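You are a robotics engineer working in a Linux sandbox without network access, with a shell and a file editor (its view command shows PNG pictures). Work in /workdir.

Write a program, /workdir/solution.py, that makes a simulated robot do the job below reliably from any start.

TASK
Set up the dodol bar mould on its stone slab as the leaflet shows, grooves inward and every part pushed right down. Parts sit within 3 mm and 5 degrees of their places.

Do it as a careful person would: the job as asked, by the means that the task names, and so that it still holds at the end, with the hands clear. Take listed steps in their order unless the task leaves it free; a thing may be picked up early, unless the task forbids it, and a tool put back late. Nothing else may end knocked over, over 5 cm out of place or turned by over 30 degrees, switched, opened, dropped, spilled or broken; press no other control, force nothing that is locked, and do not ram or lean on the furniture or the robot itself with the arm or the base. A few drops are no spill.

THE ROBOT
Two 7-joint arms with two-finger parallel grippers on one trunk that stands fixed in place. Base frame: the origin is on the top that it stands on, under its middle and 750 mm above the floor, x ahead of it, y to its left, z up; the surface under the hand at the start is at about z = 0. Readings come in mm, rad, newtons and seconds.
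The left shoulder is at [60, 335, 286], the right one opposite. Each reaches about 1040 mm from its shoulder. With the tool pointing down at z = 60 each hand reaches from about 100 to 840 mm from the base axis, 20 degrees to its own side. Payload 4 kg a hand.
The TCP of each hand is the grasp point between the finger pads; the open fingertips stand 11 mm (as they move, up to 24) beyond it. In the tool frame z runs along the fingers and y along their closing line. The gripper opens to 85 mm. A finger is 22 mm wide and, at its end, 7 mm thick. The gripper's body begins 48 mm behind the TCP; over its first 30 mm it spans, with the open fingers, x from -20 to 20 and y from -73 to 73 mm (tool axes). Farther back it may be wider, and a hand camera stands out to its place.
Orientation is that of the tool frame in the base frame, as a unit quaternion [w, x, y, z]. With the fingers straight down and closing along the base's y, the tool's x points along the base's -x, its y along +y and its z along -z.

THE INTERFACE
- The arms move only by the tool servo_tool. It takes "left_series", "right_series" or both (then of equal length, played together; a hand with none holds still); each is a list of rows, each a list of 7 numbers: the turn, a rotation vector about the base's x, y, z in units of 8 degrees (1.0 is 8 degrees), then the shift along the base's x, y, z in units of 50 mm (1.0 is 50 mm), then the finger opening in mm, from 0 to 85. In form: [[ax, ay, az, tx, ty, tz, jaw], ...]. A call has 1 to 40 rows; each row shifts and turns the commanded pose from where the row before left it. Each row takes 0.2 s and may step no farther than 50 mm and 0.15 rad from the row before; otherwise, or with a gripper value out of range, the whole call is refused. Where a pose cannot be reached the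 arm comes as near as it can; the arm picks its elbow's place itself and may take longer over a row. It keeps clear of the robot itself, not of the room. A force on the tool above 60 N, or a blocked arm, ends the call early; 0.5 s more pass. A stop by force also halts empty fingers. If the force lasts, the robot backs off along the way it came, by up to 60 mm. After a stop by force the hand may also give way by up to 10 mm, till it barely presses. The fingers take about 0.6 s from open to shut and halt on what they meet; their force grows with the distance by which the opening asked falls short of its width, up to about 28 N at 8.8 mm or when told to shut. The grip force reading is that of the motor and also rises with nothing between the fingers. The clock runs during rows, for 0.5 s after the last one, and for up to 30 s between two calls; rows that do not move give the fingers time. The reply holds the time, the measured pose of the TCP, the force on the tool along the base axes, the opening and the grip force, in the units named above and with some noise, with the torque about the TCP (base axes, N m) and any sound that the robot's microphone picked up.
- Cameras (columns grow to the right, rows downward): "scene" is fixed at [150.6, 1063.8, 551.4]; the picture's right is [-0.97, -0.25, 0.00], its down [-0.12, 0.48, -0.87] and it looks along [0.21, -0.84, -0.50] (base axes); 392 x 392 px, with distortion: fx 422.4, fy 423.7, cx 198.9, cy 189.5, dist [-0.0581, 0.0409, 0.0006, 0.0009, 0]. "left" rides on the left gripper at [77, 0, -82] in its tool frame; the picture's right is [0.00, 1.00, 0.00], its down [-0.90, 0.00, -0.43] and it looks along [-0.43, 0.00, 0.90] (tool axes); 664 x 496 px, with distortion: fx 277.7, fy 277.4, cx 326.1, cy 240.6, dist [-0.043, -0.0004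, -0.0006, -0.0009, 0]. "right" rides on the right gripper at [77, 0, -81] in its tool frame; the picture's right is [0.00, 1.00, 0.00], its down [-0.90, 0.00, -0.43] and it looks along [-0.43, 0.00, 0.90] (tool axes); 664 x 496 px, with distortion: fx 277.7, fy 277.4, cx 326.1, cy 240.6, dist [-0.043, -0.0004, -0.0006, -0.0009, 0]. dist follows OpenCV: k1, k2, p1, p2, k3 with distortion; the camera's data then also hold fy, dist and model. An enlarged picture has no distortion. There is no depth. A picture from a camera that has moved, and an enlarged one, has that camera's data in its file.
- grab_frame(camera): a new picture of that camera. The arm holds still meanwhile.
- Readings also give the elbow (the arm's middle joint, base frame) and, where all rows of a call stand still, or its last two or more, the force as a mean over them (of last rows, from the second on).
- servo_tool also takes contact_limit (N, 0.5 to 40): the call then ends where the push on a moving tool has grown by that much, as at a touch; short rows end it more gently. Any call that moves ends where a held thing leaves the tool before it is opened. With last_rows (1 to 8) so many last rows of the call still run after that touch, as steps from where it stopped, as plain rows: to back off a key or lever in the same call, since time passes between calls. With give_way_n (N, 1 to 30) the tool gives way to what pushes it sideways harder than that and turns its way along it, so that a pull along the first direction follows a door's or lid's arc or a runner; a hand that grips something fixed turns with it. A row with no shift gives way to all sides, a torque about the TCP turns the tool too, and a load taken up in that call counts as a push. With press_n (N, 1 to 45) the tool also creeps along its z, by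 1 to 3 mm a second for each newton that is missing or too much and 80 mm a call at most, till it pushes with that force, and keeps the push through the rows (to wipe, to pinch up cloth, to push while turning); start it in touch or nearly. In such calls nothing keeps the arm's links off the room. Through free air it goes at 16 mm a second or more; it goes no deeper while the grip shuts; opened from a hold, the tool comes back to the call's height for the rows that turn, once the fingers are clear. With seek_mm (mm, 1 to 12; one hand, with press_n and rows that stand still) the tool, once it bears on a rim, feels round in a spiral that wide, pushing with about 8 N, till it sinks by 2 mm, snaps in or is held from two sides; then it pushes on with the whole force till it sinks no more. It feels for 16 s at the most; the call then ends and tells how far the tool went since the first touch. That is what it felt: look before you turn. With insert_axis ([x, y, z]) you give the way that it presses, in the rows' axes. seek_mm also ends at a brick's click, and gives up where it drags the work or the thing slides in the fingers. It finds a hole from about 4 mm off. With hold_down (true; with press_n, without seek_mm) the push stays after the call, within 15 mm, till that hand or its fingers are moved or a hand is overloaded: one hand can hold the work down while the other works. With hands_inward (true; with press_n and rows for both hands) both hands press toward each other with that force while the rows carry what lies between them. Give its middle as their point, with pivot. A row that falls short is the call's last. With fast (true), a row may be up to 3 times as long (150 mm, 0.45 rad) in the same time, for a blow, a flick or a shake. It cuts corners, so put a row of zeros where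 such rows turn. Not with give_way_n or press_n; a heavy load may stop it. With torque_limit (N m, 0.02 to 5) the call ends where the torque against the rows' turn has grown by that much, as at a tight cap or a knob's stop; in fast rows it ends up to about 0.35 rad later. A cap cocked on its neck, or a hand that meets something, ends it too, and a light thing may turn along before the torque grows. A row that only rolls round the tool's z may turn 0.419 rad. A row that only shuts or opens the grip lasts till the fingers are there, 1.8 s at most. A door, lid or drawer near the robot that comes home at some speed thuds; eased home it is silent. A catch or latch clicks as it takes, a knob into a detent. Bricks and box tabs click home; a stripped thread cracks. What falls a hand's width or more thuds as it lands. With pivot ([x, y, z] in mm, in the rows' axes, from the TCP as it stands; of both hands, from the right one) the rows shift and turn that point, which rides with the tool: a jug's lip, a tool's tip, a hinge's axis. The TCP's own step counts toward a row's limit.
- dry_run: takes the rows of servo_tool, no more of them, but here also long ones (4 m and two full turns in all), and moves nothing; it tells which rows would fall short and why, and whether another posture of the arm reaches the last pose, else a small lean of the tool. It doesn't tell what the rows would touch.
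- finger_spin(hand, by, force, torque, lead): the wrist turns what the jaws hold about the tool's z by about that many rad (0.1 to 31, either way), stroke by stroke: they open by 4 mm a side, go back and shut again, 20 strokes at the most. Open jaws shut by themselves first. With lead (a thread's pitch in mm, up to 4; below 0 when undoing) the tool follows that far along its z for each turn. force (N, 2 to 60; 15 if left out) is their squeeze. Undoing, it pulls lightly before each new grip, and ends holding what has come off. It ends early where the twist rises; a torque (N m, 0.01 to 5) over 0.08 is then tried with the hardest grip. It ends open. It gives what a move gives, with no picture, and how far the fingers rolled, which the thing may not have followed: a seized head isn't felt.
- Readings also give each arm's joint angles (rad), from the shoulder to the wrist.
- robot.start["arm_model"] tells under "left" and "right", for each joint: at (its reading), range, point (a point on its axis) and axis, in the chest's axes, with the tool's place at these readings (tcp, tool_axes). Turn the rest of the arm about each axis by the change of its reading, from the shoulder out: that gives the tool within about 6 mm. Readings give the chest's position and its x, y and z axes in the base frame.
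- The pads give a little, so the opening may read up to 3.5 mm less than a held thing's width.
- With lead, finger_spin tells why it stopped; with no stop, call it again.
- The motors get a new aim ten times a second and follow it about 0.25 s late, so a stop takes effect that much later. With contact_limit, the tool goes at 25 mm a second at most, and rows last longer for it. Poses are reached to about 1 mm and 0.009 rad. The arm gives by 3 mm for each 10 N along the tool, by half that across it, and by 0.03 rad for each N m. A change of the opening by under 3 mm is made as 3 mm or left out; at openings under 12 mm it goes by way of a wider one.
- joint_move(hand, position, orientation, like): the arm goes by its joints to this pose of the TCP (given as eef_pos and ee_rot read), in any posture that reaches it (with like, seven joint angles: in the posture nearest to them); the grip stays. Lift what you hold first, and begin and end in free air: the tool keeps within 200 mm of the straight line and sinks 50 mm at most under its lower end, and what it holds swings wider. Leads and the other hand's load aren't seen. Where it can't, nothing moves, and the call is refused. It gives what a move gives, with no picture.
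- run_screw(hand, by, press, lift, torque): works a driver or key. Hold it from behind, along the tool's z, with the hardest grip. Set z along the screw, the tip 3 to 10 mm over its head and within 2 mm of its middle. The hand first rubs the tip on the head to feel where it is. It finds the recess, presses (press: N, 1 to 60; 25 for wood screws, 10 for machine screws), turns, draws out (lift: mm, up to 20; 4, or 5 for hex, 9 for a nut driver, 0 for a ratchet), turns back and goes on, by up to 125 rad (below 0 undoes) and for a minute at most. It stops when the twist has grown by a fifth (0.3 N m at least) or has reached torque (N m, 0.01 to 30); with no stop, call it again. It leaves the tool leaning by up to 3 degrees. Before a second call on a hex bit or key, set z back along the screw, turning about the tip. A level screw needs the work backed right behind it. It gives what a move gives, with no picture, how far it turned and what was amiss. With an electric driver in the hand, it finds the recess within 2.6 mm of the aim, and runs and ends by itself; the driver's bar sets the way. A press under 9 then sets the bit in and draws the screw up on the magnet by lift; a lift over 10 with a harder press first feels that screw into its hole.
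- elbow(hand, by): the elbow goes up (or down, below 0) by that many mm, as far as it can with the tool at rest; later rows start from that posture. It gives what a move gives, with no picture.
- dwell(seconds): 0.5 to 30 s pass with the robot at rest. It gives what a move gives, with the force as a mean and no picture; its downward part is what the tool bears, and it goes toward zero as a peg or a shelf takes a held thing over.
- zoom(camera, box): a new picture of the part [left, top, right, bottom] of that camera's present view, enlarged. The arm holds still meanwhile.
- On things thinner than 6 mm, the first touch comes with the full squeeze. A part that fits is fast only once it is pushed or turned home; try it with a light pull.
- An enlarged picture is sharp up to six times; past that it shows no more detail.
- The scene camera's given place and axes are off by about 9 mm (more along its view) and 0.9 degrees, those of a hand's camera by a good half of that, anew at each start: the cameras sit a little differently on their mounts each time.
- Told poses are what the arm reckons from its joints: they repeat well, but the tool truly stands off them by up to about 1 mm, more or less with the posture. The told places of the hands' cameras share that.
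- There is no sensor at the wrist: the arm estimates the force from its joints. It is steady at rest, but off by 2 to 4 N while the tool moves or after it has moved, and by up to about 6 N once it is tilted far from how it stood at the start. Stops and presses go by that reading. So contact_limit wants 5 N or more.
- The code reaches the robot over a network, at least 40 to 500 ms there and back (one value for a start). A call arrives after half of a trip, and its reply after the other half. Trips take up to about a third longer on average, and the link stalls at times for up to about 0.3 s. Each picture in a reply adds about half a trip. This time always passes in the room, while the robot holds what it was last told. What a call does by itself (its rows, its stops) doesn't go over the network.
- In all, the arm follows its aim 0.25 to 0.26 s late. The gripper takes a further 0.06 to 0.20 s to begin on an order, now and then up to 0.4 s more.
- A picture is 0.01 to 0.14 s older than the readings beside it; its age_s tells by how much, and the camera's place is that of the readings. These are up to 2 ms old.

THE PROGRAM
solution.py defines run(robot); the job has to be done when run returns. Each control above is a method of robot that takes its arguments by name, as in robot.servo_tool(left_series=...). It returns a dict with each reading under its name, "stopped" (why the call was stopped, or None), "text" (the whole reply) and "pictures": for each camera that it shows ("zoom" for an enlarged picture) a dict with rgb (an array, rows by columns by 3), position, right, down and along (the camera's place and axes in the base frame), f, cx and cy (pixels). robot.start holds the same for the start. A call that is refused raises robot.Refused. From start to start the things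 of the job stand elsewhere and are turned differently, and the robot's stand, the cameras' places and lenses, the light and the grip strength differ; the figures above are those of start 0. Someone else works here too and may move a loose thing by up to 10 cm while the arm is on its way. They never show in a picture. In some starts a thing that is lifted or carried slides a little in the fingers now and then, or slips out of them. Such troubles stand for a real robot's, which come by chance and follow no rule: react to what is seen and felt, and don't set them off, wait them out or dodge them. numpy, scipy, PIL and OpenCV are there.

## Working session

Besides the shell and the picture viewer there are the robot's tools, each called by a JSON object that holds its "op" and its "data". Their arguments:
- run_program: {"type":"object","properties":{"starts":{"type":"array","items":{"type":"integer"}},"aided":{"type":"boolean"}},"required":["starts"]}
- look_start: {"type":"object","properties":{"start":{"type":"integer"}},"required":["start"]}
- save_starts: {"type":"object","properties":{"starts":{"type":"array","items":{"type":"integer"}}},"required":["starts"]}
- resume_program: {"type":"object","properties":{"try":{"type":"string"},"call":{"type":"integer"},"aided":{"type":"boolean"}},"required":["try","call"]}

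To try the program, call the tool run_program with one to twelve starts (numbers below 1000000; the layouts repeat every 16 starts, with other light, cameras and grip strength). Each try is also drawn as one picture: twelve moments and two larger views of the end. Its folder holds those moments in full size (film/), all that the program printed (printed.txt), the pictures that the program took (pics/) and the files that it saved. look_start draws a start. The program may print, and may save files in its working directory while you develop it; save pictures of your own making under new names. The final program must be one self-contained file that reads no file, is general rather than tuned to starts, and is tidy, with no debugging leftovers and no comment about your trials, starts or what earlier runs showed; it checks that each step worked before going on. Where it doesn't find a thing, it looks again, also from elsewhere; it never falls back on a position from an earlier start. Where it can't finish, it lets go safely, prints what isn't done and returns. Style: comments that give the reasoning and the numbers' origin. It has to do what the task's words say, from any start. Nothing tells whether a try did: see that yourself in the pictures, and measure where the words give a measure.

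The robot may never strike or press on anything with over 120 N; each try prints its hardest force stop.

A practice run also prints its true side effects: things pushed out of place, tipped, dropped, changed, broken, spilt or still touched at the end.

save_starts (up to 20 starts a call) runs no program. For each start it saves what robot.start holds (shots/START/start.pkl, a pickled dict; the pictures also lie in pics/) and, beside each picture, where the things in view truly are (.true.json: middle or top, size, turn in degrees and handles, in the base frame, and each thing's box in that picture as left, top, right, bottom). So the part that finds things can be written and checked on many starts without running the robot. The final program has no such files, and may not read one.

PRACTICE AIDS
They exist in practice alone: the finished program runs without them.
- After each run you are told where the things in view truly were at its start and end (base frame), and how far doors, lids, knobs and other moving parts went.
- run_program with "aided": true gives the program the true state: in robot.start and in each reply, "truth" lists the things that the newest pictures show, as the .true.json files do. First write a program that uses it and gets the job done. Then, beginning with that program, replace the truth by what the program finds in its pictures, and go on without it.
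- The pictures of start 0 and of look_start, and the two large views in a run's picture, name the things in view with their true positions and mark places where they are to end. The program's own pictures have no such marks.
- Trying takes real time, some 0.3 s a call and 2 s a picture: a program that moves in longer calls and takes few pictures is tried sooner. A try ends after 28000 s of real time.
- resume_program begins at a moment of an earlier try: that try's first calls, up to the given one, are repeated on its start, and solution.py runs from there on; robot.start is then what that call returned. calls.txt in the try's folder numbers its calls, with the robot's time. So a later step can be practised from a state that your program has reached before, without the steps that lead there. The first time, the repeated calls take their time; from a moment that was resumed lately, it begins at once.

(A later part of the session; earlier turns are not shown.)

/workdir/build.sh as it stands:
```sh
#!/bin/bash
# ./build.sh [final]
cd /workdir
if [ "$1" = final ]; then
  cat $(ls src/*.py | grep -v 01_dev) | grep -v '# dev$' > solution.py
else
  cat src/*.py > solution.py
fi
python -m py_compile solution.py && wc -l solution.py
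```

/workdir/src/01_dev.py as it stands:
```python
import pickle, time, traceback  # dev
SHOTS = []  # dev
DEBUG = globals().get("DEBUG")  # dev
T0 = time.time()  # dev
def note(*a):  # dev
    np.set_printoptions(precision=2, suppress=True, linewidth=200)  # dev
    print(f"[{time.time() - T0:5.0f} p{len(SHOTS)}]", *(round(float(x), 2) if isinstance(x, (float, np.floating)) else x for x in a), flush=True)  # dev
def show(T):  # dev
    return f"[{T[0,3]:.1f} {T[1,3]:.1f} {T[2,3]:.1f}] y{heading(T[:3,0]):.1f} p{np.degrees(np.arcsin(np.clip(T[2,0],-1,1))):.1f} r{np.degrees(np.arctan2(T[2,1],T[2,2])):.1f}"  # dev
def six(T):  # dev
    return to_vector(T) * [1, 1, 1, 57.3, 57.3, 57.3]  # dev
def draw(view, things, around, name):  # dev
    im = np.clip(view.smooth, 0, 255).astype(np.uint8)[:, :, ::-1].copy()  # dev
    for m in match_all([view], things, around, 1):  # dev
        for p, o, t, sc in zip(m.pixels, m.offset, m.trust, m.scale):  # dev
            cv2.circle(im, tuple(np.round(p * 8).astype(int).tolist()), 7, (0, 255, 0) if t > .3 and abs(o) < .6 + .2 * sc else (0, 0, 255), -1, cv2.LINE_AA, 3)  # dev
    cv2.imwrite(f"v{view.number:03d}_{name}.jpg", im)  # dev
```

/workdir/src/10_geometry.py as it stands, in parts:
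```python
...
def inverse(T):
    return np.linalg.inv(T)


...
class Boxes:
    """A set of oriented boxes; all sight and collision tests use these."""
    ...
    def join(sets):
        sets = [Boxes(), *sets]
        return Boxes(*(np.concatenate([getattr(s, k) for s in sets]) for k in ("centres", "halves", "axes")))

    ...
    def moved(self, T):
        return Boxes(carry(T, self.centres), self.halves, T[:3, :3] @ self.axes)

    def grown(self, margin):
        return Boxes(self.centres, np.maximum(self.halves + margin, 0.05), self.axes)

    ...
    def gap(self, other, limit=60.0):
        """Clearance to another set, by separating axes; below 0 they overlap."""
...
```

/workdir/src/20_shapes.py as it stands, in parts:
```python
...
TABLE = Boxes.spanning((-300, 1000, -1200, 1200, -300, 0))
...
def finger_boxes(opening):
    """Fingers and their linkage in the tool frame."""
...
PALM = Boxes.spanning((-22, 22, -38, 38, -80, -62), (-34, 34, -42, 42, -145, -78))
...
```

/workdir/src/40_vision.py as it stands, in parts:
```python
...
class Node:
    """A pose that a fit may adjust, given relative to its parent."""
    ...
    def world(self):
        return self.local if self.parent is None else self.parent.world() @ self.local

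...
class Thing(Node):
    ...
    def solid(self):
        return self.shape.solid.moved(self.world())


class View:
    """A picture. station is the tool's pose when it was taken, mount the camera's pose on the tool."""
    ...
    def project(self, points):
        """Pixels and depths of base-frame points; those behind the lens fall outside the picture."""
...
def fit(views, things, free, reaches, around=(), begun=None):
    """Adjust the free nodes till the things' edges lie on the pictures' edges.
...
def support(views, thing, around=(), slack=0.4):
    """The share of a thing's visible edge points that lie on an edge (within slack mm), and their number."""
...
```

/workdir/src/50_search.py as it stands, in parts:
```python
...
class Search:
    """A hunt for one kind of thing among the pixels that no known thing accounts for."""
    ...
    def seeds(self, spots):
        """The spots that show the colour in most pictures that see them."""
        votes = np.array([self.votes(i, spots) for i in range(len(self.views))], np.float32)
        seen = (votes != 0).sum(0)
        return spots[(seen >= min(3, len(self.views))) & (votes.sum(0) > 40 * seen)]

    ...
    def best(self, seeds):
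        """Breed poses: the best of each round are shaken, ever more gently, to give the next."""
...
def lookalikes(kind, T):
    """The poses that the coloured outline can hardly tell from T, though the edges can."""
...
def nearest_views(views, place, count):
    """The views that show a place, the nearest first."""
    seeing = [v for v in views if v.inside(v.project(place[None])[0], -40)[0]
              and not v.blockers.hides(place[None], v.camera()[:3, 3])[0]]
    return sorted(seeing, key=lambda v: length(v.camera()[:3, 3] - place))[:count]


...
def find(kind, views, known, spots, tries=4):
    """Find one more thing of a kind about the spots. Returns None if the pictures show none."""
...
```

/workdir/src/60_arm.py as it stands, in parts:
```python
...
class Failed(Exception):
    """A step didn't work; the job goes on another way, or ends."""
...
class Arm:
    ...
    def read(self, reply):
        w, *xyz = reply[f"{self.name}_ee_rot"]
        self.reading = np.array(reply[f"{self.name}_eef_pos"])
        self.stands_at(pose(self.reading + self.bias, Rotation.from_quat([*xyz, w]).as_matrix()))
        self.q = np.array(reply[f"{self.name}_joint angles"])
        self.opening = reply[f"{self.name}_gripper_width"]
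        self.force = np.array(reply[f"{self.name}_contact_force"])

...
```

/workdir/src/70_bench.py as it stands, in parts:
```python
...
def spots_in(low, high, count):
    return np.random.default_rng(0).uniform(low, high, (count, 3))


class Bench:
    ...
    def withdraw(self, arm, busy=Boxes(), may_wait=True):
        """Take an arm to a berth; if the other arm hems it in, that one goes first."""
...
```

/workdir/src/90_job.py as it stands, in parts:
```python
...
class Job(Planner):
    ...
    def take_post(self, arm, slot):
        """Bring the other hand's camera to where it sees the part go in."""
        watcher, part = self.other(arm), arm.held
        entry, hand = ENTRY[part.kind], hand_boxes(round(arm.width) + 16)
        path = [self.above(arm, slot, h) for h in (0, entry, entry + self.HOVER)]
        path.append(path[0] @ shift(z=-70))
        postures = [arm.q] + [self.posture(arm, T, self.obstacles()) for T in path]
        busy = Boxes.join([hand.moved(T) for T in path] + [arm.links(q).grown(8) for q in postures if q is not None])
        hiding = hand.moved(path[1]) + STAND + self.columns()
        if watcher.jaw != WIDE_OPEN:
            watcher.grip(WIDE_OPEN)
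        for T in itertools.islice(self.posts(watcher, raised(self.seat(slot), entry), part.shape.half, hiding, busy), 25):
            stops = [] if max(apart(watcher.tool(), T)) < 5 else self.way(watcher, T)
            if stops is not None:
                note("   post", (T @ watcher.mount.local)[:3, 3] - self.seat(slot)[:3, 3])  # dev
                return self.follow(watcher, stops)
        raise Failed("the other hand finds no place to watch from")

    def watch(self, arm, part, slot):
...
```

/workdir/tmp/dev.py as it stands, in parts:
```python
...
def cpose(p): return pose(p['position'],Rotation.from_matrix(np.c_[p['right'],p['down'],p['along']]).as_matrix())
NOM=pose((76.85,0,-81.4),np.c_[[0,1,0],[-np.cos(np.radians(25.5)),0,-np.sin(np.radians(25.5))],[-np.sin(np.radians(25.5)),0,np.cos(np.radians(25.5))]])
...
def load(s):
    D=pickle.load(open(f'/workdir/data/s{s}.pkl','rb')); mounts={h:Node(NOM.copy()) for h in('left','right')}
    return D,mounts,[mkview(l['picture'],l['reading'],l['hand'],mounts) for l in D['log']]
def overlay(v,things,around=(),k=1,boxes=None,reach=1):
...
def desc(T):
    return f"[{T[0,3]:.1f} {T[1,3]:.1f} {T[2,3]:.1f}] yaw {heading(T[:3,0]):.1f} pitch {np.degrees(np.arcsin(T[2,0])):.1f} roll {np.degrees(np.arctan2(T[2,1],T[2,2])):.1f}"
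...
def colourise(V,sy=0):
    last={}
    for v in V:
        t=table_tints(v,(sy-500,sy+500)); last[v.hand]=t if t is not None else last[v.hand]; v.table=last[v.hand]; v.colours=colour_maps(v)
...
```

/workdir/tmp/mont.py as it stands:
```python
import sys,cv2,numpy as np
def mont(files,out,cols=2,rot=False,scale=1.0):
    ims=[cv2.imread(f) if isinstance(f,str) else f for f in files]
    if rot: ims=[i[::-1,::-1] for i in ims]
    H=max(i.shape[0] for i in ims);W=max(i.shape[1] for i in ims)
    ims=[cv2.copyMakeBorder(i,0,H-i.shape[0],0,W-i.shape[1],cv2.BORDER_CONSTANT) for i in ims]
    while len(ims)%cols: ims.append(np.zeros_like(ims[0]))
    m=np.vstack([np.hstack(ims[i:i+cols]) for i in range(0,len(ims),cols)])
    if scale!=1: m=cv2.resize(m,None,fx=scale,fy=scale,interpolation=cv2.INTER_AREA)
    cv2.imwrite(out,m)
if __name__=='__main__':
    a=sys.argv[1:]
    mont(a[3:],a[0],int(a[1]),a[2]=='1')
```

```bash
cd /workdir && python - <<'E'
p='src/90_job.py'; s=open(p).read()
s=s.replace('''        raise Failed("the other hand finds no place to watch from")
''','''        return self.withdraw(watcher, busy)  # its berth gives a view as well, though a poorer one
''')
open(p,'w').write(s)
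E
./build.sh
```

```text
1873 solution.py
```

{"op": "run_program", "data": {"starts": [15]}}

```text
start 15: the program ran to its end; ended at 866 s after 374 calls; force stops 0; side effects: none; picture: runs/010_start15/film.png
truly, at the start (base frame, mm): stone mould slab middle [336.0, 94.0, 26.0], turned -97.0 degrees; grooved side rail middle [190.0, 518.0, 28.0], turned -126.0 degrees; grooved side rail middle [317.0, 398.0, 29.0], turned -94.0 degrees; end board middle [405.0, -212.0, 29.0], turned -90.0 degrees; end board middle [395.0, -303.0, 29.0], turned 14.0 degrees; mould divider middle [235.0, -212.0, 34.0], turned -90.0 degrees; mould divider middle [290.0, -212.0, 34.0], turned -90.0 degrees; mould divider middle [345.0, -212.0, 34.0], turned -90.0 degrees; tie clip middle [406.0, 488.0, 22.0], turned 83.0 degrees; tie clip middle [364.0, 442.0, 25.0], turned 88.0 degrees; bar mould parts board middle [345.0, -212.0, 10.0], turned -90.0 degrees; bar mould leaflet middle [627.0, 113.0, 133.0], turned -91.0 degrees; bar mould parts board middle [347.0, 395.0, 11.0], turned -94.0 degrees
truly, at the end (base frame, mm): stone mould slab middle [336.0, 94.0, 26.0], turned -97.0 degrees; grooved side rail middle [281.0, 102.0, 48.0], turned 83.0 degrees; grooved side rail middle [390.0, 88.0, 48.0], turned -97.0 degrees; end board middle [326.0, 13.0, 48.0], turned 173.0 degrees; end board middle [346.0, 176.0, 48.0], turned -7.0 degrees; mould divider middle [331.0, 56.0, 53.0], turned -7.0 degrees; mould divider middle [336.0, 95.0, 53.0], turned -7.0 degrees; mould divider middle [341.0, 134.0, 53.0], turned 173.0 degrees; tie clip middle [348.0, 198.0, 74.0], turned -7.0 degrees; tie clip middle [323.0, -10.0, 74.0], turned -7.0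 degrees; bar mould parts board middle [347.0, 395.0, 11.0], turned -94.0 degrees; bar mould parts board middle [345.0, -212.0, 10.0], turned -90.0 degrees
] placed divider 0.91 [ 0.01  0.48  0.34 -0.23  0.    0.23]
[  319 p110] placed end board 0.96 [ 0.77  0.6  -0.32 -0.37 -0.04  0.3 ]
[  319 p110] placed end board 0.92 [ 0.79  0.19  0.26 -0.13 -0.05  0.41]
[  319 p110] placed clip 0.96 [ 0.41 -0.27  0.24  0.02 -0.24 -0.1 ]
[  322 p110] walls [[-400.   -505.47  750.  ]
 [ 731.18 1200.    750.  ]
 [ 730.92 1200.    750.  ]]
[  348 p116] found clip [400.3 557.6 19.7] y82.3 p-4.4 r0.1 (np.float32(0.9785088), 347)
[  349 p116] pick clip [399.9 557.5 20.5] y82.5 p-4.1 r-0.6 left cost -0.02 grasp [-0.0 0.0 25.0] y180.0 p-0.0 r180.0 28
[  352 p117]    sees True clip 0.99 122 [400.1 557.3 20.2] y82.4 p-3.9 r-0.9
[  353 p118]    sees True clip 0.98 158 [400.2 557.4 19.8] y82.4 p-3.0 r-0.8
[  354 p118]    gripped 12.0 [0.9 1.1 4.4]
[  355 p118] set clip left [348.3 198.8 74.5] y-6.9 p0.1 r-0.0 tool [348.3 198.8 99.5] y173.1 p-0.1 r-180.0
[  356 p118]    post [  -0.   -229.36  172.6 ]
[  359 p120]    slab 0.94 [335.9 94.3 27.7] y-97.2 p-0.0 r0.1
[  359 p120]    held 0.97 [0.06 0.27 1.28 0.13 0.97 0.02]
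[  361 p122]    held 0.98 [ 0.1   0.1   0.14 -0.02 -0.05  0.15]
[  362 p122]    miss [-0.04  0.2  15.23 -0.04  1.12 15.73] aim-told [ 0.19 -0.22 -0.08] fit [ 0.16  0.04 -0.19]
[  363 p124]    held 0.98 [-0.03 -0.01 -0.18 -0.1   0.06 -0.01]
[  363 p124]    miss [ 0.21 -0.25 15.78  0.21 -0.12 16.01] aim-told [-0.37  0.17 -0.08] fit [ 0.21  0.05 -0.1 ]
[  364 p124]    entered -5.3 [-0.6 -0.6  0. ] [ 0.08  0.19  6.7  -0.17  0.03  0.05]
[  364 p124]    down 0.1 [-0.8 -0.2  6.6] [ 0.3  -0.03  0.1  -0.28  0.02 -0.07]
[  366 p124]    pressed 0.1 [-3.4  1.2 19.7] [ 0.3  -0.03  0.1  -0.28  0.02 -0.07]
[  368 p126]    seated 0.99 [ 0.3   0.18 -0.08 -0.36 -0.17 -0.15]
[  403 p142] placed rail 0.9 [-0.14 -0.1   0.48 -0.12  0.28 -0.01]
[  403 p142] placed rail 0.96 [ 0.19 -0.12  0.65 -0.12 -0.15  0.19]
[  403 p142] placed divider 0.99 [-0.12  0.67  0.56 -0.24  0.15  0.12]
[  403 p142] placed divider 0.96 [-0.19  0.45  0.73 -0.35  0.01  0.35]
[  403 p142] placed divider 0.9 [-0.08  0.48  0.71 -0.16 -0.02  0.24]
[  403 p142] placed end board 0.98 [ 0.73  0.61  0.1  -0.02 -0.02  0.32]
[  403 p142] placed end board 0.93 [ 0.79  0.38  0.47 -0.16 -0.13  0.45]
[  403 p142] placed clip 0.99 [ 0.44 -0.2   0.39  0.06 -0.28 -0.06]
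[  403 p142] placed clip 0.93 [-0.24 -0.04  0.31  0.04 -0.25 -0.13]
[  406 p142] walls [[-400.   -505.47  750.  ]
 [ 731.18 1200.    750.  ]
 [ 730.92 1200.    750.  ]
 [ 730.98 1200.    750.  ]]
The mould is set up.
```

```bash
cd /workdir && cut -c1-210 runs/010_start15/printed.txt | sed -n 1,175p
```

```text
[   33 p13]    posture differs right [ 0.25 -0.01  0.25  0.01  0.    0.   -0.01]
[   43 p18] calibrated left 0.98 [ 1.17 -8.68  4.12] [335.6 94.3 26.2] y-97.1 p0.0 r0.0
[   43 p18] calibrated right 0.99 [-1.49  7.21  1.47] [335.8 94.8 26.3] y-97.2 p0.0 r0.0
[   45 p18] walls [[-400.   -505.47  750.  ]
 [ 731.18 1200.    750.  ]]
[   45 p18] found rail [189.3 518.6 28.1] y53.8 p3.1 r-4.3 (np.float32(0.9680046), 610)
[   46 p18] found rail [317.3 397.7 29.2] y-94.0 p0.0 r-179.7 (np.float32(0.9815342), 758)
[   46 p18] found divider [234.9 -212.0 35.5] y90.1 p-0.7 r-0.4 (np.float32(0.9539007), 282)
[   47 p18] found divider [289.9 -212.0 34.6] y89.9 p-0.2 r-0.1 (np.float32(0.9464883), 299)
[   47 p18] found divider [345.0 -212.0 35.4] y89.7 p0.1 r-0.1 (np.float32(0.9786477), 281)
[   48 p18] found end board [395.2 -302.9 30.2] y-166.5 p0.3 r0.3 (np.float32(0.9435126), 322)
[   48 p18] found end board [404.8 -211.8 30.4] y90.0 p-0.2 r0.6 (np.float32(0.9576547), 307)
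[   49 p18] found clip [363.7 442.5 24.2] y87.7 p0.1 r7.6 (np.float32(0.918122), 426)
[   55 p18] found clip [407.0 488.1 22.8] y-97.2 p2.8 r-177.2 (np.float32(0.75857544), 398)
[   57 p18] pick rail [317.2 397.8 29.1] y-94.0 p0.1 r-179.7 left cost -0.01 grasp [0.0 0.0 -17.8] y0.0 p0.0 r0.0 36
[   62 p19]    sees False rail 0.99 81 
[   62 p19]    sees True rail 1.0 148 [317.2 397.5 29.7] y-94.2 p0.0 r-179.7
[   62 p19]    sees False clip 0.98 57 
[   62 p19]    sees False clip 0.83 47 
[   64 p20]    sees False rail 0.95 45 
[   64 p20]    sees True rail 0.99 171 [317.4 397.5 29.7] y-94.2 p-0.0 r-179.5
[   64 p20]    sees False clip 1.0 41 
[   64 p20]    sees False clip 0.88 29 
[   65 p20]    gripped 19.9 [1.  0.  2.5]
[   66 p20] set rail left [390.0 87.8 47.6] y82.8 p-0.0 r-0.1 tool [390.0 87.8 65.4] y-97.2 p0.0 r-179.9
[   76 p20]    post [-241.2  -139.26  220.02]
[   84 p22]    slab 1.0 [335.4 94.5 27.0] y-97.2 p0.0 r0.0
[   84 p22]    held 0.98 [-0.06 -0.05 -0.36 -0.24  0.16  0.01]
[   86 p24]    held 0.99 [ 0.05 -0.05  0.02 -0.32 -0.06  0.05]
[   86 p24]    miss [ 0.19 -1.09 28.54  0.19 -0.08 29.32] aim-told [-0.39 -0.    0.48] fit [ 0.12  0.39 -0.83]
[   88 p26]    held 0.99 [-0.09  0.04 -0.41 -0.01 -0.02 -0.01]
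[   88 p26]    miss [ 0.04 -0.99 29.    0.04  0.04 28.47] aim-told [-0.56 -0.14  0.07] fit [-0.03  0.21 -1.06]
[   89 p28]    held 0.99 [ 0.02  0.03 -0.2   0.01 -0.    0.  ]
[   90 p28]    miss [ 0.01 -0.99 29.06  0.01  0.06 28.53] aim-told [-0.48 -0.09  0.27] fit [-0.08  0.15 -1.04]
[   90 p28]    entered -5.1 [ 0.9 -0.2  0. ] [ 0.13 -0.12 19.9  -0.1   0.09  0.29]
[   91 p28]    down 0.9 [-1.2  1.   7.9] [ 0.17 -0.23  0.9  -0.1   0.09  0.29]
[   92 p28]    pressed 0.8 [-3.8  2.9 19.2] [ 0.16 -0.18  0.8  -0.26  0.08  0.29]
[   95 p30]    seated 0.99 [ 0.08 -0.29  0.38 -0.51 -0.02  0.26]
[   97 p30] pick rail [189.0 518.6 27.9] y53.8 p3.1 r-4.5 left cost 1.45 grasp [6.2 0.0 19.8] y180.0 p15.0 r180.0 36
[  103 p31]    sees True rail 0.99 153 [188.7 519.3 28.5] y53.7 p3.0 r0.2
[  103 p31]    sees False clip 0.8 87 
[  103 p31]    sees False clip 0.79 62 
[  104 p32]    sees True rail 0.94 262 [190.0 518.4 28.9] y53.7 p3.1 r-4.6
[  104 p32]    sees False clip 0.88 70 
[  104 p32]    sees False clip 0.58 40 
[  105 p32]    gripped 19.9 [ 0.9 -0.1  1.9]
[  106 p32] set rail left [280.8 101.4 47.9] y-97.2 p0.0 r0.0 tool [280.0 95.3 67.8] y82.8 p15.0 r179.9
[  109 p32]    post [221.55 -59.36 185.6 ]
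[  112 p34]    slab 0.97 [336.0 94.0 27.2] y-97.2 p0.0 r0.1
[  112 p34]    held 0.98 [ 0.83  0.05  0.5  -0.34  0.03  0.15]
[  114 p36]    held 0.99 [ 0.02 -0.19 -0.02 -0.61  0.02  0.02]
[  114 p36]    miss [-0.07 -0.31 28.81 -0.08 -1.44 30.04] aim-told [ 0.29 -0.26 -0.33] fit [-0.08  0.24 -0.88]
[  116 p38]    held 0.99 [-0.02  0.   -0.21 -0.04  0.01  0.  ]
[  116 p38]    miss [-0.22  0.02 28.77 -0.23 -1.2  28.78] aim-told [ 0.63 -0.16  0.15] fit [-0.    0.13 -0.73]
[  118 p40]    held 0.99 [-0.06  0.   -0.17 -0.02 -0.01  0.  ]
[  118 p40]    miss [-0.18  0.09 28.85 -0.18 -1.06 28.89] aim-told [ 0.21 -0.3   0.02] fit [-0.04  0.17 -0.71]
[  119 p40]    entered -5.33 [-0.6 -0.4 -0.3] [ 0.25 -0.12 19.67 -0.19  0.08 -0.1 ]
[  120 p40]    down 0.17 [-0.7  1.2  9.5] [ 0.43 -0.13  0.17 -0.19  0.08 -0.1 ]
[  121 p40]    pressed -0.01 [-1.3  2.5 19.7] [ 0.46  0.02 -0.01 -0.36  0.23 -0.08]
[  123 p42]    seated 0.99 [ 0.3   0.3   0.42 -0.27 -0.   -0.02]
[  124 p42] pick end board [395.2 -303.0 29.8] y-166.4 p-0.1 r0.1 right cost -0.19 grasp [0.0 -0.0 20.0] y-0.0 p-0.0 r180.0 28
[  130 p43]    sees False divider 1.0 8 
[  130 p43]    sees False divider 1.0 71 
[  130 p43]    sees False divider 1.0 83 
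[  130 p43]    sees True end board 1.0 58 [395.3 -302.2 29.6] y-166.7 p0.0 r0.5
[  130 p43]    sees False end board 0.98 65 
[  131 p44]    sees False divider 0.0 0 
[  131 p44]    sees False divider 0.98 63 
[  131 p44]    sees False divider 1.0 102 
[  131 p44]    sees True end board 1.0 115 [395.3 -302.1 30.3] y-166.7 p0.0 r0.5
[  131 p44]    sees False end board 0.98 72 
[  133 p44]    gripped 12.0 [-0.7  1.2  0.4]
[  133 p44] set end board right [346.2 175.2 48.2] y-7.0 p0.1 r-0.0 tool [346.2 175.3 68.2] y173.0 p-0.1 r-180.0
[  141 p44]    post [  0.   229.36 202.6 ]
[  144 p46]    slab 0.98 [335.6 94.8 27.4] y-97.1 p0.1 r0.0
[  144 p46]    held 0.94 [ 0.03  0.34  0.53 -0.22  0.07 -0.01]
[  146 p48]    held 0.98 [ 0.36 -0.04 -0.1  -0.13 -0.08  0.04]
[  146 p48]    miss [-0.06 -0.06 45.83 -0.06 -0.08 45.68] aim-told [ 0.32 -0.03  0.51] fit [-0.16 -0.36 -0.61]
[  147 p48]    entered -5.44 [ 0.6  0.5 -1.4] [ 0.37 -0.17 36.56  0.    0.17  0.05]
[  148 p48]    down 0.95 [-1.7  0.3  5.9] [ 0.24  0.04  0.95 -0.11  0.16  0.05]
[  149 p48]    pressed 0.36 [-4.1 -4.4 19.6] [0.31 0.59 0.36 0.01 0.05 0.05]
[  152 p50]    seated 0.98 [ 0.52  0.19  0.54 -0.78  0.02  0.04]
[  153 p50] pick end board [405.0 -211.9 29.9] y89.9 p-0.3 r0.3 right cost -0.0 grasp [-0.0 0.0 20.0] y180.0 p-0.0 r180.0 28
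[  157 p51]    sees False divider 1.0 69 
[  157 p51]    sees False divider 1.0 72 
[  157 p51]    sees True end board 1.0 87 [404.6 -211.5 30.2] y89.8 p-0.6 r0.0
[  158 p52]    sees False divider 1.0 92 
[  158 p52]    sees False divider 1.0 80 
[  158 p52]    sees True end board 0.95 112 [404.5 -211.3 30.7] y89.8 p-0.7 r-0.1
[  159 p52]    gripped 12.0 [0.5 2.1 0.2]
[  160 p52] set end board right [325.7 13.4 48.5] y-7.0 p0.0 r-0.1 tool [325.7 13.4 68.5] y173.0 p-0.0 r-179.9
[  165 p52]    post [  0.   229.36 202.6 ]
[  169 p54]    slab 1.0 [335.3 95.6 27.6] y-97.1 p0.0 r0.1
[  169 p54]    held 0.93 [ 0.4   0.28 -0.   -0.22 -0.52 -0.03]
[  170 p56]    held 0.99 [ 0.23 -0.07  0.13 -0.26 -0.16  0.01]
[  171 p56]    miss [-0.58 -0.65 46.06 -0.58 -0.91 46.26] aim-told [ 0.24  0.33 -0.  ] fit [-0.66  0.16 -0.19]
[  172 p58]    held 0.98 [ 0.26 -0.03 -0.35  0.03 -0.03  0.01]
[  172 p58]    miss [ 0.25  0.25 45.98  0.24 -0.11 45.68] aim-told [ 0.16 -0.02 -0.26] fit [-0.33  0.12 -0.37]
[  173 p58]    entered -5.27 [-0.5  1.1 -1.4] [ 0.13 -0.46 36.73  0.09  0.26 -0.15]
[  174 p58]    down 0.13 [-3.4  0.1  6.1] [ 0.14 -0.35  0.13 -0.02  0.14 -0.15]
[  175 p58]    pressed -0.87 [-4.5  0.3 18.8] [ 0.13  0.04 -0.87  0.22  0.04 -0.04]
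[  177 p60]    seated 0.99 [ 0.64  0.12  0.32 -0.38  0.11  0.07]
[  179 p60] pick divider [344.9 -212.0 35.1] y89.9 p-0.4 r-0.1 right cost -0.0 grasp [-0.0 0.0 23.9] y180.0 p-0.0 r180.0 20
[  182 p61]    sees False divider 1.0 66 
[  182 p61]    sees False divider 1.0 67 
[  182 p61]    sees True divider 1.0 81 [345.2 -211.5 35.2] y89.9 p-0.5 r-1.3
[  184 p62]    sees False divider 1.0 91 
[  184 p62]    sees False divider 1.0 83 
[  184 p62]    sees True divider 1.0 107 [345.2 -211.2 35.3] y89.9 p-0.5 r-1.6
[  185 p62]    gripped 4.0 [-0.2  1.2 -1.2]
[  186 p62] set divider right [340.3 134.3 53.5] y-6.9 p0.1 r-0.0 tool [340.3 134.4 77.4] y173.1 p-0.1 r-180.0
[  192 p62]    post [  0.   229.36 202.6 ]
[  195 p64]    slab 1.0 [335.3 95.0 27.6] y-97.1 p0.1 r0.0
[  195 p64]    held 0.99 [ 0.33  0.31 -0.07 -0.15 -0.42 -0.16]
[  197 p66]    held 1.0 [ 0.14  0.01 -0.2  -0.08 -0.09  0.13]
[  198 p66]    miss [ 0.28 -0.78 45.53  0.27 -0.42 45.93] aim-told [0.18 0.41 0.45] fit [-0.72 -0.5  -0.51]
[  198 p66]    entered -5.47 [-0.1  2.4 -0.6] [ 0.06  0.3  36.53  0.08  0.07  0.22]
[  200 p66]    down 0.93 [-1.3  0.6  7.9] [0.15 0.19 0.93 0.08 0.07 0.22]
[  201 p66]    pressed 0.63 [-3.6 -3.2 20.2] [0.36 0.93 0.63 0.08 0.07 0.22]
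[  203 p68]    seated 1.0 [ 0.32 -0.01  0.57 -0.96  0.09  0.24]
[  205 p68] pick divider [289.7 -212.0 34.3] y90.0 p-0.3 r-0.2 right cost -0.0 grasp [0.0 -0.0 23.9] y-0.0 p-0.0 r180.0 20
[  207 p69]    sees False divider 1.0 69 
[  207 p69]    sees True divider 1.0 80 [290.0 -212.1 34.4] y89.8 p-0.3 r1.0
[  209 p70]    sees False divider 0.99 72 
[  209 p70]    sees True divider 0.99 110 [290.0 -212.1 34.7] y89.9 p-0.6 r0.7
[  210 p70]    gripped 4.0 [-0.1  1.  -0.5]
[  211 p70] set divider right [335.4 95.1 53.6] y-7.0 p0.0 r-0.1 tool [335.4 95.1 77.5] y173.0 p-0.0 r-179.9
[  213 p70]    post [  0.   229.36 202.6 ]
[  217 p72]    slab 1.0 [335.4 95.0 27.6] y-97.1 p0.1 r0.0
[  217 p72]    held 0.97 [-0.74  0.26  0.7  -0.13  0.58 -0.16]
[  220 p74]    held 0.99 [ 0.64  0.09  0.24  0.01 -0.05  0.09]
[  220 p74]    miss [-0.27 -0.07 46.85 -0.27 -0.55 46.54] aim-told [ 0.4   0.3  -0.02] fit [-0.47 -0.5  -0.39]
[  221 p74]    entered -5.41 [-0.2  1.5 -0.9] [-0.39 -0.27 36.59  0.08  0.13 -0.2 ]
[  222 p74]    down 1.09 [-0.8  1.3  6.2] [-0.18  0.53  1.1   0.08  0.13 -0.2 ]
[  224 p74]    pressed 0.99 [-2.2 -2.1 20.5] [ 0.03  0.8   1.    0.21  0.03 -0.32]
[  226 p76]    seated 1.0 [-0.14  0.45  0.67 -1.17 -0.06  0.1 ]
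[  228 p76] pick divider [234.6 -211.9 35.1] y90.2 p-0.6 r-0.4 right cost 1.61 grasp [6.2 -0.0 25.9] y-0.0 p-15.0 r180.0 20
[  230 p77]    sees True divider 1.0 77 [234.9 -211.9 35.1] y89.6 p-0.6 r1.1
[  231 p78]    sees True divider 1.0 103 [235.1 -212.3 35.2] y89.7 p-0.1 r0.7
[  232 p78]    gripped 4.0 [-1.   0.9 -1.4]
[  233 p78] set divider right [330.8 56.5 53.6] y-6.8 p0.0 r-0.1 tool [324.7 57.3 79.6] y173.2 p-15.0 r-179.9
[  236 p78]    post [  0.   229.36 202.6 ]
[  239 p80]    slab 0.98 [335.4 94.9 27.5] y-97.1 p0.1 r0.0
[  239 p80]    held 0.98 [-1.24  0.23  0.09 -0.07  0.19 -0.2 ]
[  242 p82]    held 0.99 [ 0.38  0.01  0.15 -0.1   0.05  0.1 ]
[  242 p82]    miss [ 0.04 -0.63 46.18  0.04 -0.25 46.09] aim-told [0.19 0.36 0.1 ] fit [-0.11 -0.62 -0.25]
[  243 p82]    entered -5.06 [-1.6  1.1 -0.3] [-0.13 -0.3  36.94 -0.13  0.01  0.21]
[  245 p82]    down 0.63 [-1.2 -0.5  6.5] [-0.28  0.15  0.63 -0.14  0.13  0.22]
[  246 p82]    pressed 0.46 [-3.5 -3.8 20.2] [-0.05  0.41  0.46  0.02 -0.21  0.  ]
[  249 p84]    seated 0.97 [-0.13  0.41  0.41 -0.55  0.23 -0.13]
[  250 p84] pick clip [363.6 442.4 24.4] y87.7 p-0.0 r8.1 left cost -0.01 grasp [-0.0 0.0 25.0] y180.0 p-0.0 r180.0 28
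[  254 p85]    sees True clip 0.98 122 [363.5 443.1 23.5] y87.5 p-0.1 r-0.3
[  254 p85]    sees False clip 0.98 58 
[  256 p86]    sees True clip 0.95 158 [363.4 443.2 21.9] y87.7 p1.4 r-0.1
[  256 p86]    sees False clip 0.94 50 
[  257 p86]    gripped 12.0 [1.9 1.1 4.8]
[  258 p86] set clip left [322.9 -8.9 74.6] y-7.0 p0.0 r-0.1 tool [322.8 -8.8 99.6] y173.0 p-0.0 r-179.9
[  261 p86]    post [  -0.   -229.36  172.6 ]
[  264 p88]    slab 0.95 [335.6 94.6 27.7] y-97.1 p0.0 r0.1
[  264 p88]    held 0.95 [-0.34  0.04  2.32  0.05  0.84  0.13]
[  267 p90]    held 0.97 [-0.33  0.1   0.59 -0.45 -0.01  0.13]
[  267 p90]    miss [-0.35  0.02 15.86 -0.35  0.74 15.78] aim-told [ 0.05 -0.47  0.33] fit [ 0.01  0.06 -0.39]
[  268 p90]    entered -5.18 [-0.1  1.1 -0.4] [ 0.   -0.14  6.82  0.08 -0.06 -0.18]
[  269 p90]    down 0.62 [-0.3  1.4  8. ] [ 0.27 -0.65  0.62 -0.04  0.16 -0.3 ]
[  270 p90]    pressed 0.62 [-2.   3.9 18.9] [ 0.37 -0.68  0.62 -0.16  0.16 -0.18]
[  272 p92]    seated 0.99 [ 0.47 -0.16  0.21 -0.6   0.02 -0.2 ]
[  273 p92] pick clip [406.7 488.1 20.1] y-97.5 p2.1 r-177.1 left cost 1.83 grasp [37.0 -0.0 -17.9] y0.0 p0.0 r-0.0 31.6
[  276 p93]    sees True clip 0.89 66 [406.3 488.0 19.1] y-97.3 p1.8 r179.5
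[  277 p94]    sees True clip 0.82 78 [406.1 488.5 16.9] y-97.4 p1.0 r178.6
[  279 p94]    gripped 16.0 [0.3 0.2 1.7]
[  280 p94] handover [350.0 21.5 261.5] y180.0 p-90.0 r-90.0 [-0.0 0.0 25.0] y180.0 p-0.0 r180.0
Looking again, because joint_move was refused: it found no way there; nothing moved.
[  319 p110] placed rail 0.91 [-0.05 -0.31 -0.33 -0.08  0.29  0.06]
[  319 p110] placed rail 0.96 [ 0.4  -0.4  -0.13 -0.15 -0.1   0.15]
[  319 p110] placed divider 0.99 [-0.27  0.56  0.38 -0.09  0.18  0.07]
```

View /workdir/runs/010_start15/film.png

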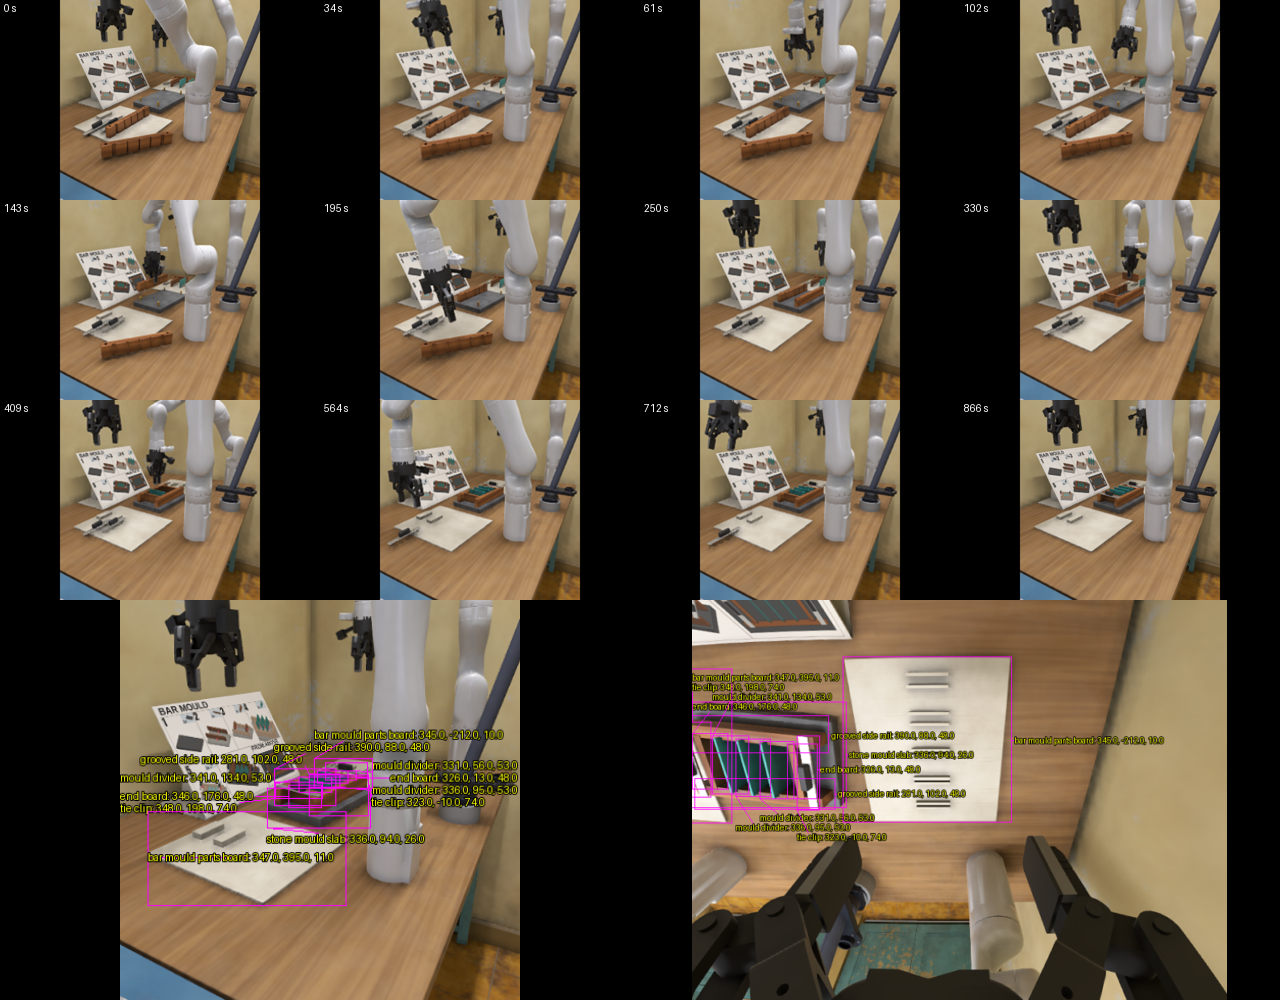

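```bash
cd /workdir && cat >> src/01_dev.py <<'E'
def dump(name, views, things):  # dev
    b = lambda B: (B.centres, B.halves, B.axes)  # dev
    pickle.dump(dict(views=[dict(jpg=cv2.imencode(".png", np.clip(v.smooth + .5, 0, 255).astype(np.uint8))[1], lens=v.lens, station=v.station.world(), mount=v.mount.local, blockers=b(v.blockers), table=v.table, arm=v.arm.name, number=v.number) for v in views], things=[(t.kind, t.world()) for t in things]), open(f"d{len(SHOTS):03d}_{name}.pkl", "wb"))  # dev
E
cat >> tmp/dev.py <<'E'

def undump(f):
    D=pickle.load(open(f,'rb')); V=[]; mounts={}
    for d in D['views']:
        v=View.__new__(View); v.rgb=cv2.imdecode(d['jpg'],1); v.smooth=v.rgb.astype(np.float32); v.lens=d['lens']; v.focal=v.lens[0,0]; v.size=np.array(v.rgb.shape[1::-1])
        v.station=Node(d['station']); v.mount=mounts.setdefault(d['arm'],Node(d['mount'])); v.blockers=Boxes(*d['blockers']); v.table=d['table']; v.colours=None; v.hand=v.arm=d['arm']; v.number=d['number']; V.append(v)
    return V,[Thing(k,T) for k,T in D['things']]
E
cat > tmp/t14.py <<'E'
exec(open('/workdir/tmp/dev.py').read())
import json
R='/workdir/runs/010_start15/pics/'
fs=sorted(f for f in glob.glob(R+'*.json') if 'scene' not in f and not os.path.basename(f).startswith('000'))[:18]
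V=[]; M={h:Node(NOM.copy()) for h in('left','right')}
for f in fs:
    p=json.load(open(f)); p['rgb']=cv2.imread(f[:-5]+'.png')[:,:,::-1]; h='left' if 'left' in os.path.basename(f) else 'right'
    st=Node(cpose(p)@inverse(NOM)); v=View(p,st,M[h],(finger_boxes(85)+PALM).grown(3).moved(st.local)); v.hand=v.arm=h; v.rgb=np.clip(v.smooth,0,255).astype(np.uint8); V.append(v)
M['left'].local[:3,3]+=[1.17,-8.68,4.12]; M['right'].local[:3,3]+=[-1.49,7.21,1.47]
T=[Thing(k,l) for k,l in pickle.load(open('data/gt15.pkl','rb'))['T']]
fit(V,T,{m:(2,2,2,.5,.5,.5) for m in M.values()},(5,3,2,1))
colourise(V,94)
tray=[t for t in T if t.kind=='tray' and t.local[1,3]>100][0]; T.append(Thing('rests',np.eye(4),tray))
clip=[t for t in T if t.kind=='clip'][0]; known=[t for t in T if t is not clip]
seeing=nearest_views(V,clip.local[:3,3],8)
print(desc(clip.local),support(seeing,clip,known),(Boxes.join(t.solid() for t in known)+TABLE).gap(clip.solid()))
DEBUG=1
t=find('clip',V,known,spots_in((0,-556,0),(700,744,90),150000))
ims=[]
for v in seeing[:6]:
    im=overlay(v,[t],known,3); c=(v.project(clip.local[None,:3,3])[0][0]*3).astype(int); im=cv2.copyMakeBorder(im,250,250,250,250,0); ims.append(im[c[1]+50:c[1]+450,c[0]+50:c[0]+450])
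mont(ims,'tmp/a.png',3)
E
OMP_NUM_THREADS=1 python tmp/t14.py
```

```text
[406.2 488.2 21.2] yaw 82.7 pitch -4.4 roll -1.5 (np.float32(0.9422188), 397) -0.9096128520662474
   guess clip [41.3 -3.1 27.3] yaw -99.5 pitch 14.4 roll 78.0 0.68 None
   guess clip [31.9 13.0 23.6] yaw 119.1 pitch -6.8 roll 169.8 0.68 None
   guess clip [22.4 2.7 22.5] yaw 73.7 pitch -22.4 roll 94.5 0.68 None
   guess clip [23.4 -10.7 13.9] yaw 81.3 pitch -8.9 roll -71.0 0.68 NoneTraceback (most recent call last):
  File "/workdir/tmp/t14.py", line 21, in <module>
    im=overlay(v,[t],known,3); c=(v.project(clip.local[None,:3,3])[0][0]*3).astype(int); im=cv2.copyMakeBorder(im,250,250,250,250,0); ims.append(im[c[1]+50:c[1]+450,c[0]+50:c[0]+450])
  File "<string>", line 22, in overlay
  File "/workdir/src/40_vision.py", line 169, in match_all
    cores = {t: t.shape.core.moved(t.world()) for t in (*things, *around)}
                ^^^^^^^
AttributeError: 'NoneType' object has no attribute 'shape'
```

View /workdir/tmp/a.png

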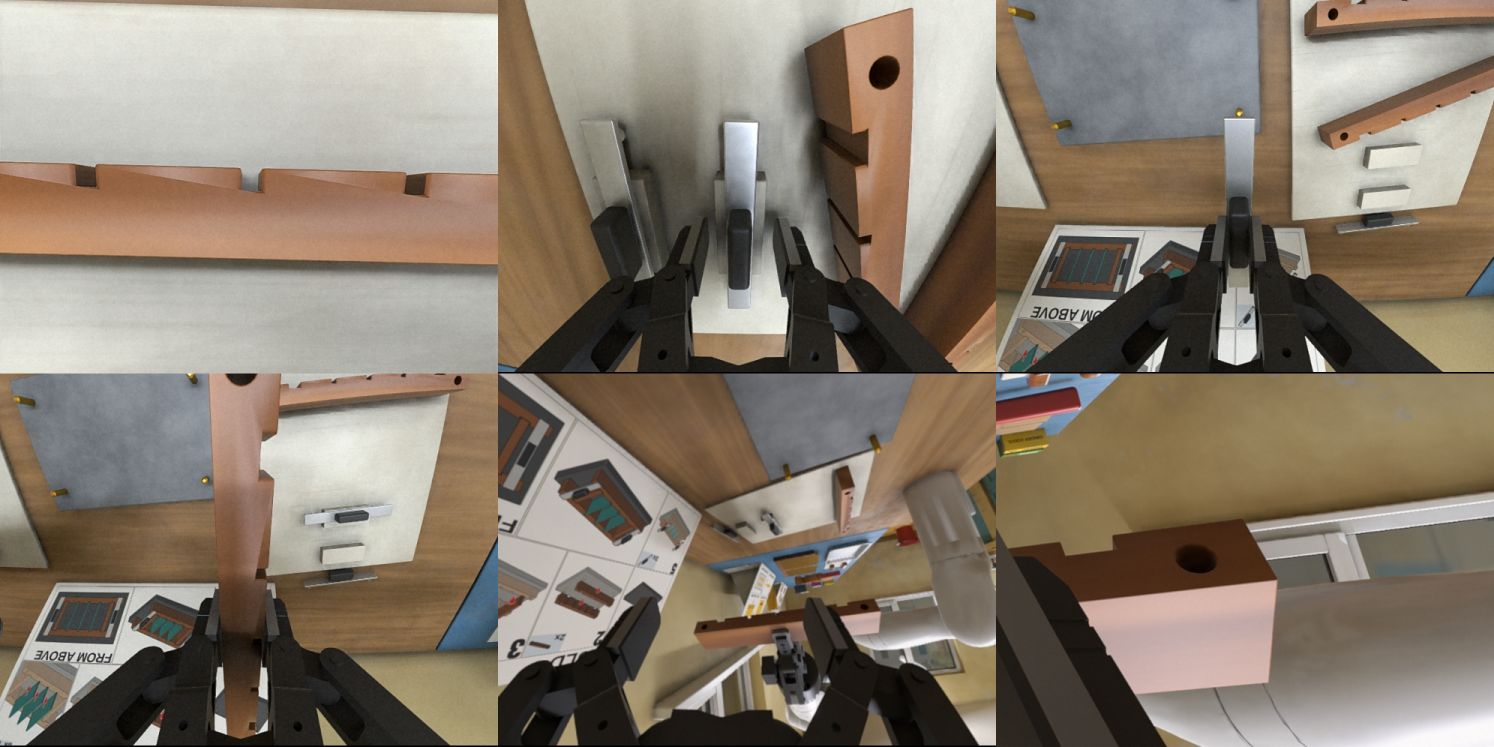

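```bash
cd /workdir && sed -i 's/(finger_boxes(85)+PALM).grown(3).moved(st.local))/(finger_boxes(85)+PALM).grown(3).moved(st.local)+STAND+Boxes.spanning((12,108,282,378,0,330),(12,108,-378,-282,0,330)))/; s/spots_in((0,-556,0),(700,744,90),150000)/spots_in((100,-400,0),(520,744,90),100000)/' tmp/t14.py && cat >> tmp/t14.py <<'E'
S=Search('clip',V,known); sp=spots_in((100,-400,0),(520,744,90),100000); seeds=S.seeds(sp); print(len(seeds))
for k in range(4):
    g=S.best(seeds); print('guess',desc(g))
    for L in lookalikes('clip',g):
        t=Thing('clip',L); fit(seeing,[t],{t:(4,4,5,8,6,8)},(6,3,1.5),known); print('    ',desc(L),'->',desc(t.local),support(seeing,t,known))
E
OMP_NUM_THREADS=1 python tmp/t14.py
```

```text
[406.2 488.2 21.2] yaw 82.7 pitch -4.4 roll -1.5 (np.float32(0.9422188), 397) -0.9096128520662474
   guess clip [408.2 485.4 19.4] yaw 82.9 pitch -10.5 roll -8.2 0.9354677 [405.9 487.5 21.6] yaw 82.7 pitch -4.5 roll -0.2
317
guess [412.0 487.0 17.3] yaw -96.7 pitch 3.6 roll 23.8
     [408.8 487.9 16.6] yaw -96.7 pitch 0.0 roll 0.0 -> [407.7 486.4 14.8] yaw -95.0 pitch -2.5 roll 0.2 (np.float32(0.71976286), 385)
     [416.8 486.9 24.6] yaw -96.7 pitch 0.0 roll 90.0 -> [415.9 486.8 28.9] yaw -97.9 pitch -2.4 roll 85.6 (np.float32(0.6015934), 429)
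     [400.9 488.8 24.6] yaw -96.7 pitch 0.0 roll -90.0 -> [401.4 488.5 18.5] yaw -95.2 pitch -0.4 roll -94.4 (np.float32(0.61092633), 417)
     [408.8 487.9 32.6] yaw -96.7 pitch 0.0 roll 180.0 -> [407.1 488.3 22.7] yaw -97.8 pitch -0.2 roll -176.8 (np.float32(0.76317644), 410)
guess [299.8 -201.1 14.4] yaw -88.3 pitch 0.6 roll 93.3
     [291.8 -201.4 6.0] yaw -88.3 pitch 0.0 roll 0.0 -> [291.1 -201.2 6.4] yaw -88.0 pitch -0.0 roll 0.8 (np.float32(1.0), 8)
     [299.8 -201.1 14.0] yaw -88.3 pitch 0.0 roll 90.0 -> [300.6 -200.9 13.0] yaw -86.7 pitch -0.3 roll 89.8 (np.float32(0.50749147), 55)
     [283.8 -201.6 14.0] yaw -88.3 pitch 0.0 roll -90.0 -> [286.0 -202.0 14.5] yaw -89.9 pitch -1.6 roll -91.8 (np.float32(0.41120076), 50)
     [291.8 -201.4 22.0] yaw -88.3 pitch 0.0 roll 180.0 -> [291.2 -201.8 23.3] yaw -91.9 pitch -1.1 roll -179.3 (np.float32(0.5655776), 63)
guess [357.0 -211.4 12.1] yaw -88.7 pitch 4.2 roll 92.6
     [349.0 -211.6 3.7] yaw -88.7 pitch 0.0 roll 0.0 -> [349.1 -211.7 3.9] yaw -89.2 pitch -0.1 roll 0.4 (np.float32(0.8), 10)
     [357.0 -211.4 11.7] yaw -88.7 pitch 0.0 roll 90.0 -> [358.6 -211.8 11.8] yaw -88.4 pitch -3.3 roll 90.7 (np.float32(0.52699286), 53)
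     [341.0 -211.8 11.7] yaw -88.7 pitch 0.0 roll -90.0 -> [342.9 -211.5 11.4] yaw -88.8 pitch 1.4 roll -91.8 (np.float32(0.47074294), 39)
     [349.0 -211.6 19.7] yaw -88.7 pitch 0.0 roll 180.0 -> [349.3 -211.4 19.5] yaw -88.0 pitch -1.0 roll -179.4 (np.float32(0.5460872), 56)
guess [410.0 487.6 16.9] yaw 85.1 pitch -1.8 roll -12.0
     [408.3 487.9 16.7] yaw 85.1 pitch 0.0 roll 0.0 -> [407.5 486.2 15.7] yaw 85.0 pitch 2.4 roll -1.3 (np.float32(0.7060719), 368)
     [400.4 488.6 24.7] yaw 85.1 pitch 0.0 roll 90.0 -> [400.8 487.8 18.0] yaw 84.2 pitch 0.3 roll 95.4 (np.float32(0.60406977), 411)
     [416.3 487.3 24.7] yaw 85.1 pitch 0.0 roll -90.0 -> [415.7 488.2 27.8] yaw 84.1 pitch 5.1 roll -82.4 (np.float32(0.5992642), 415)
     [408.3 487.9 32.7] yaw 85.1 pitch 0.0 roll 180.0 -> [406.4 487.6 23.4] yaw 83.1 pitch -3.5 roll -176.6 (np.float32(0.74940604), 383)
```

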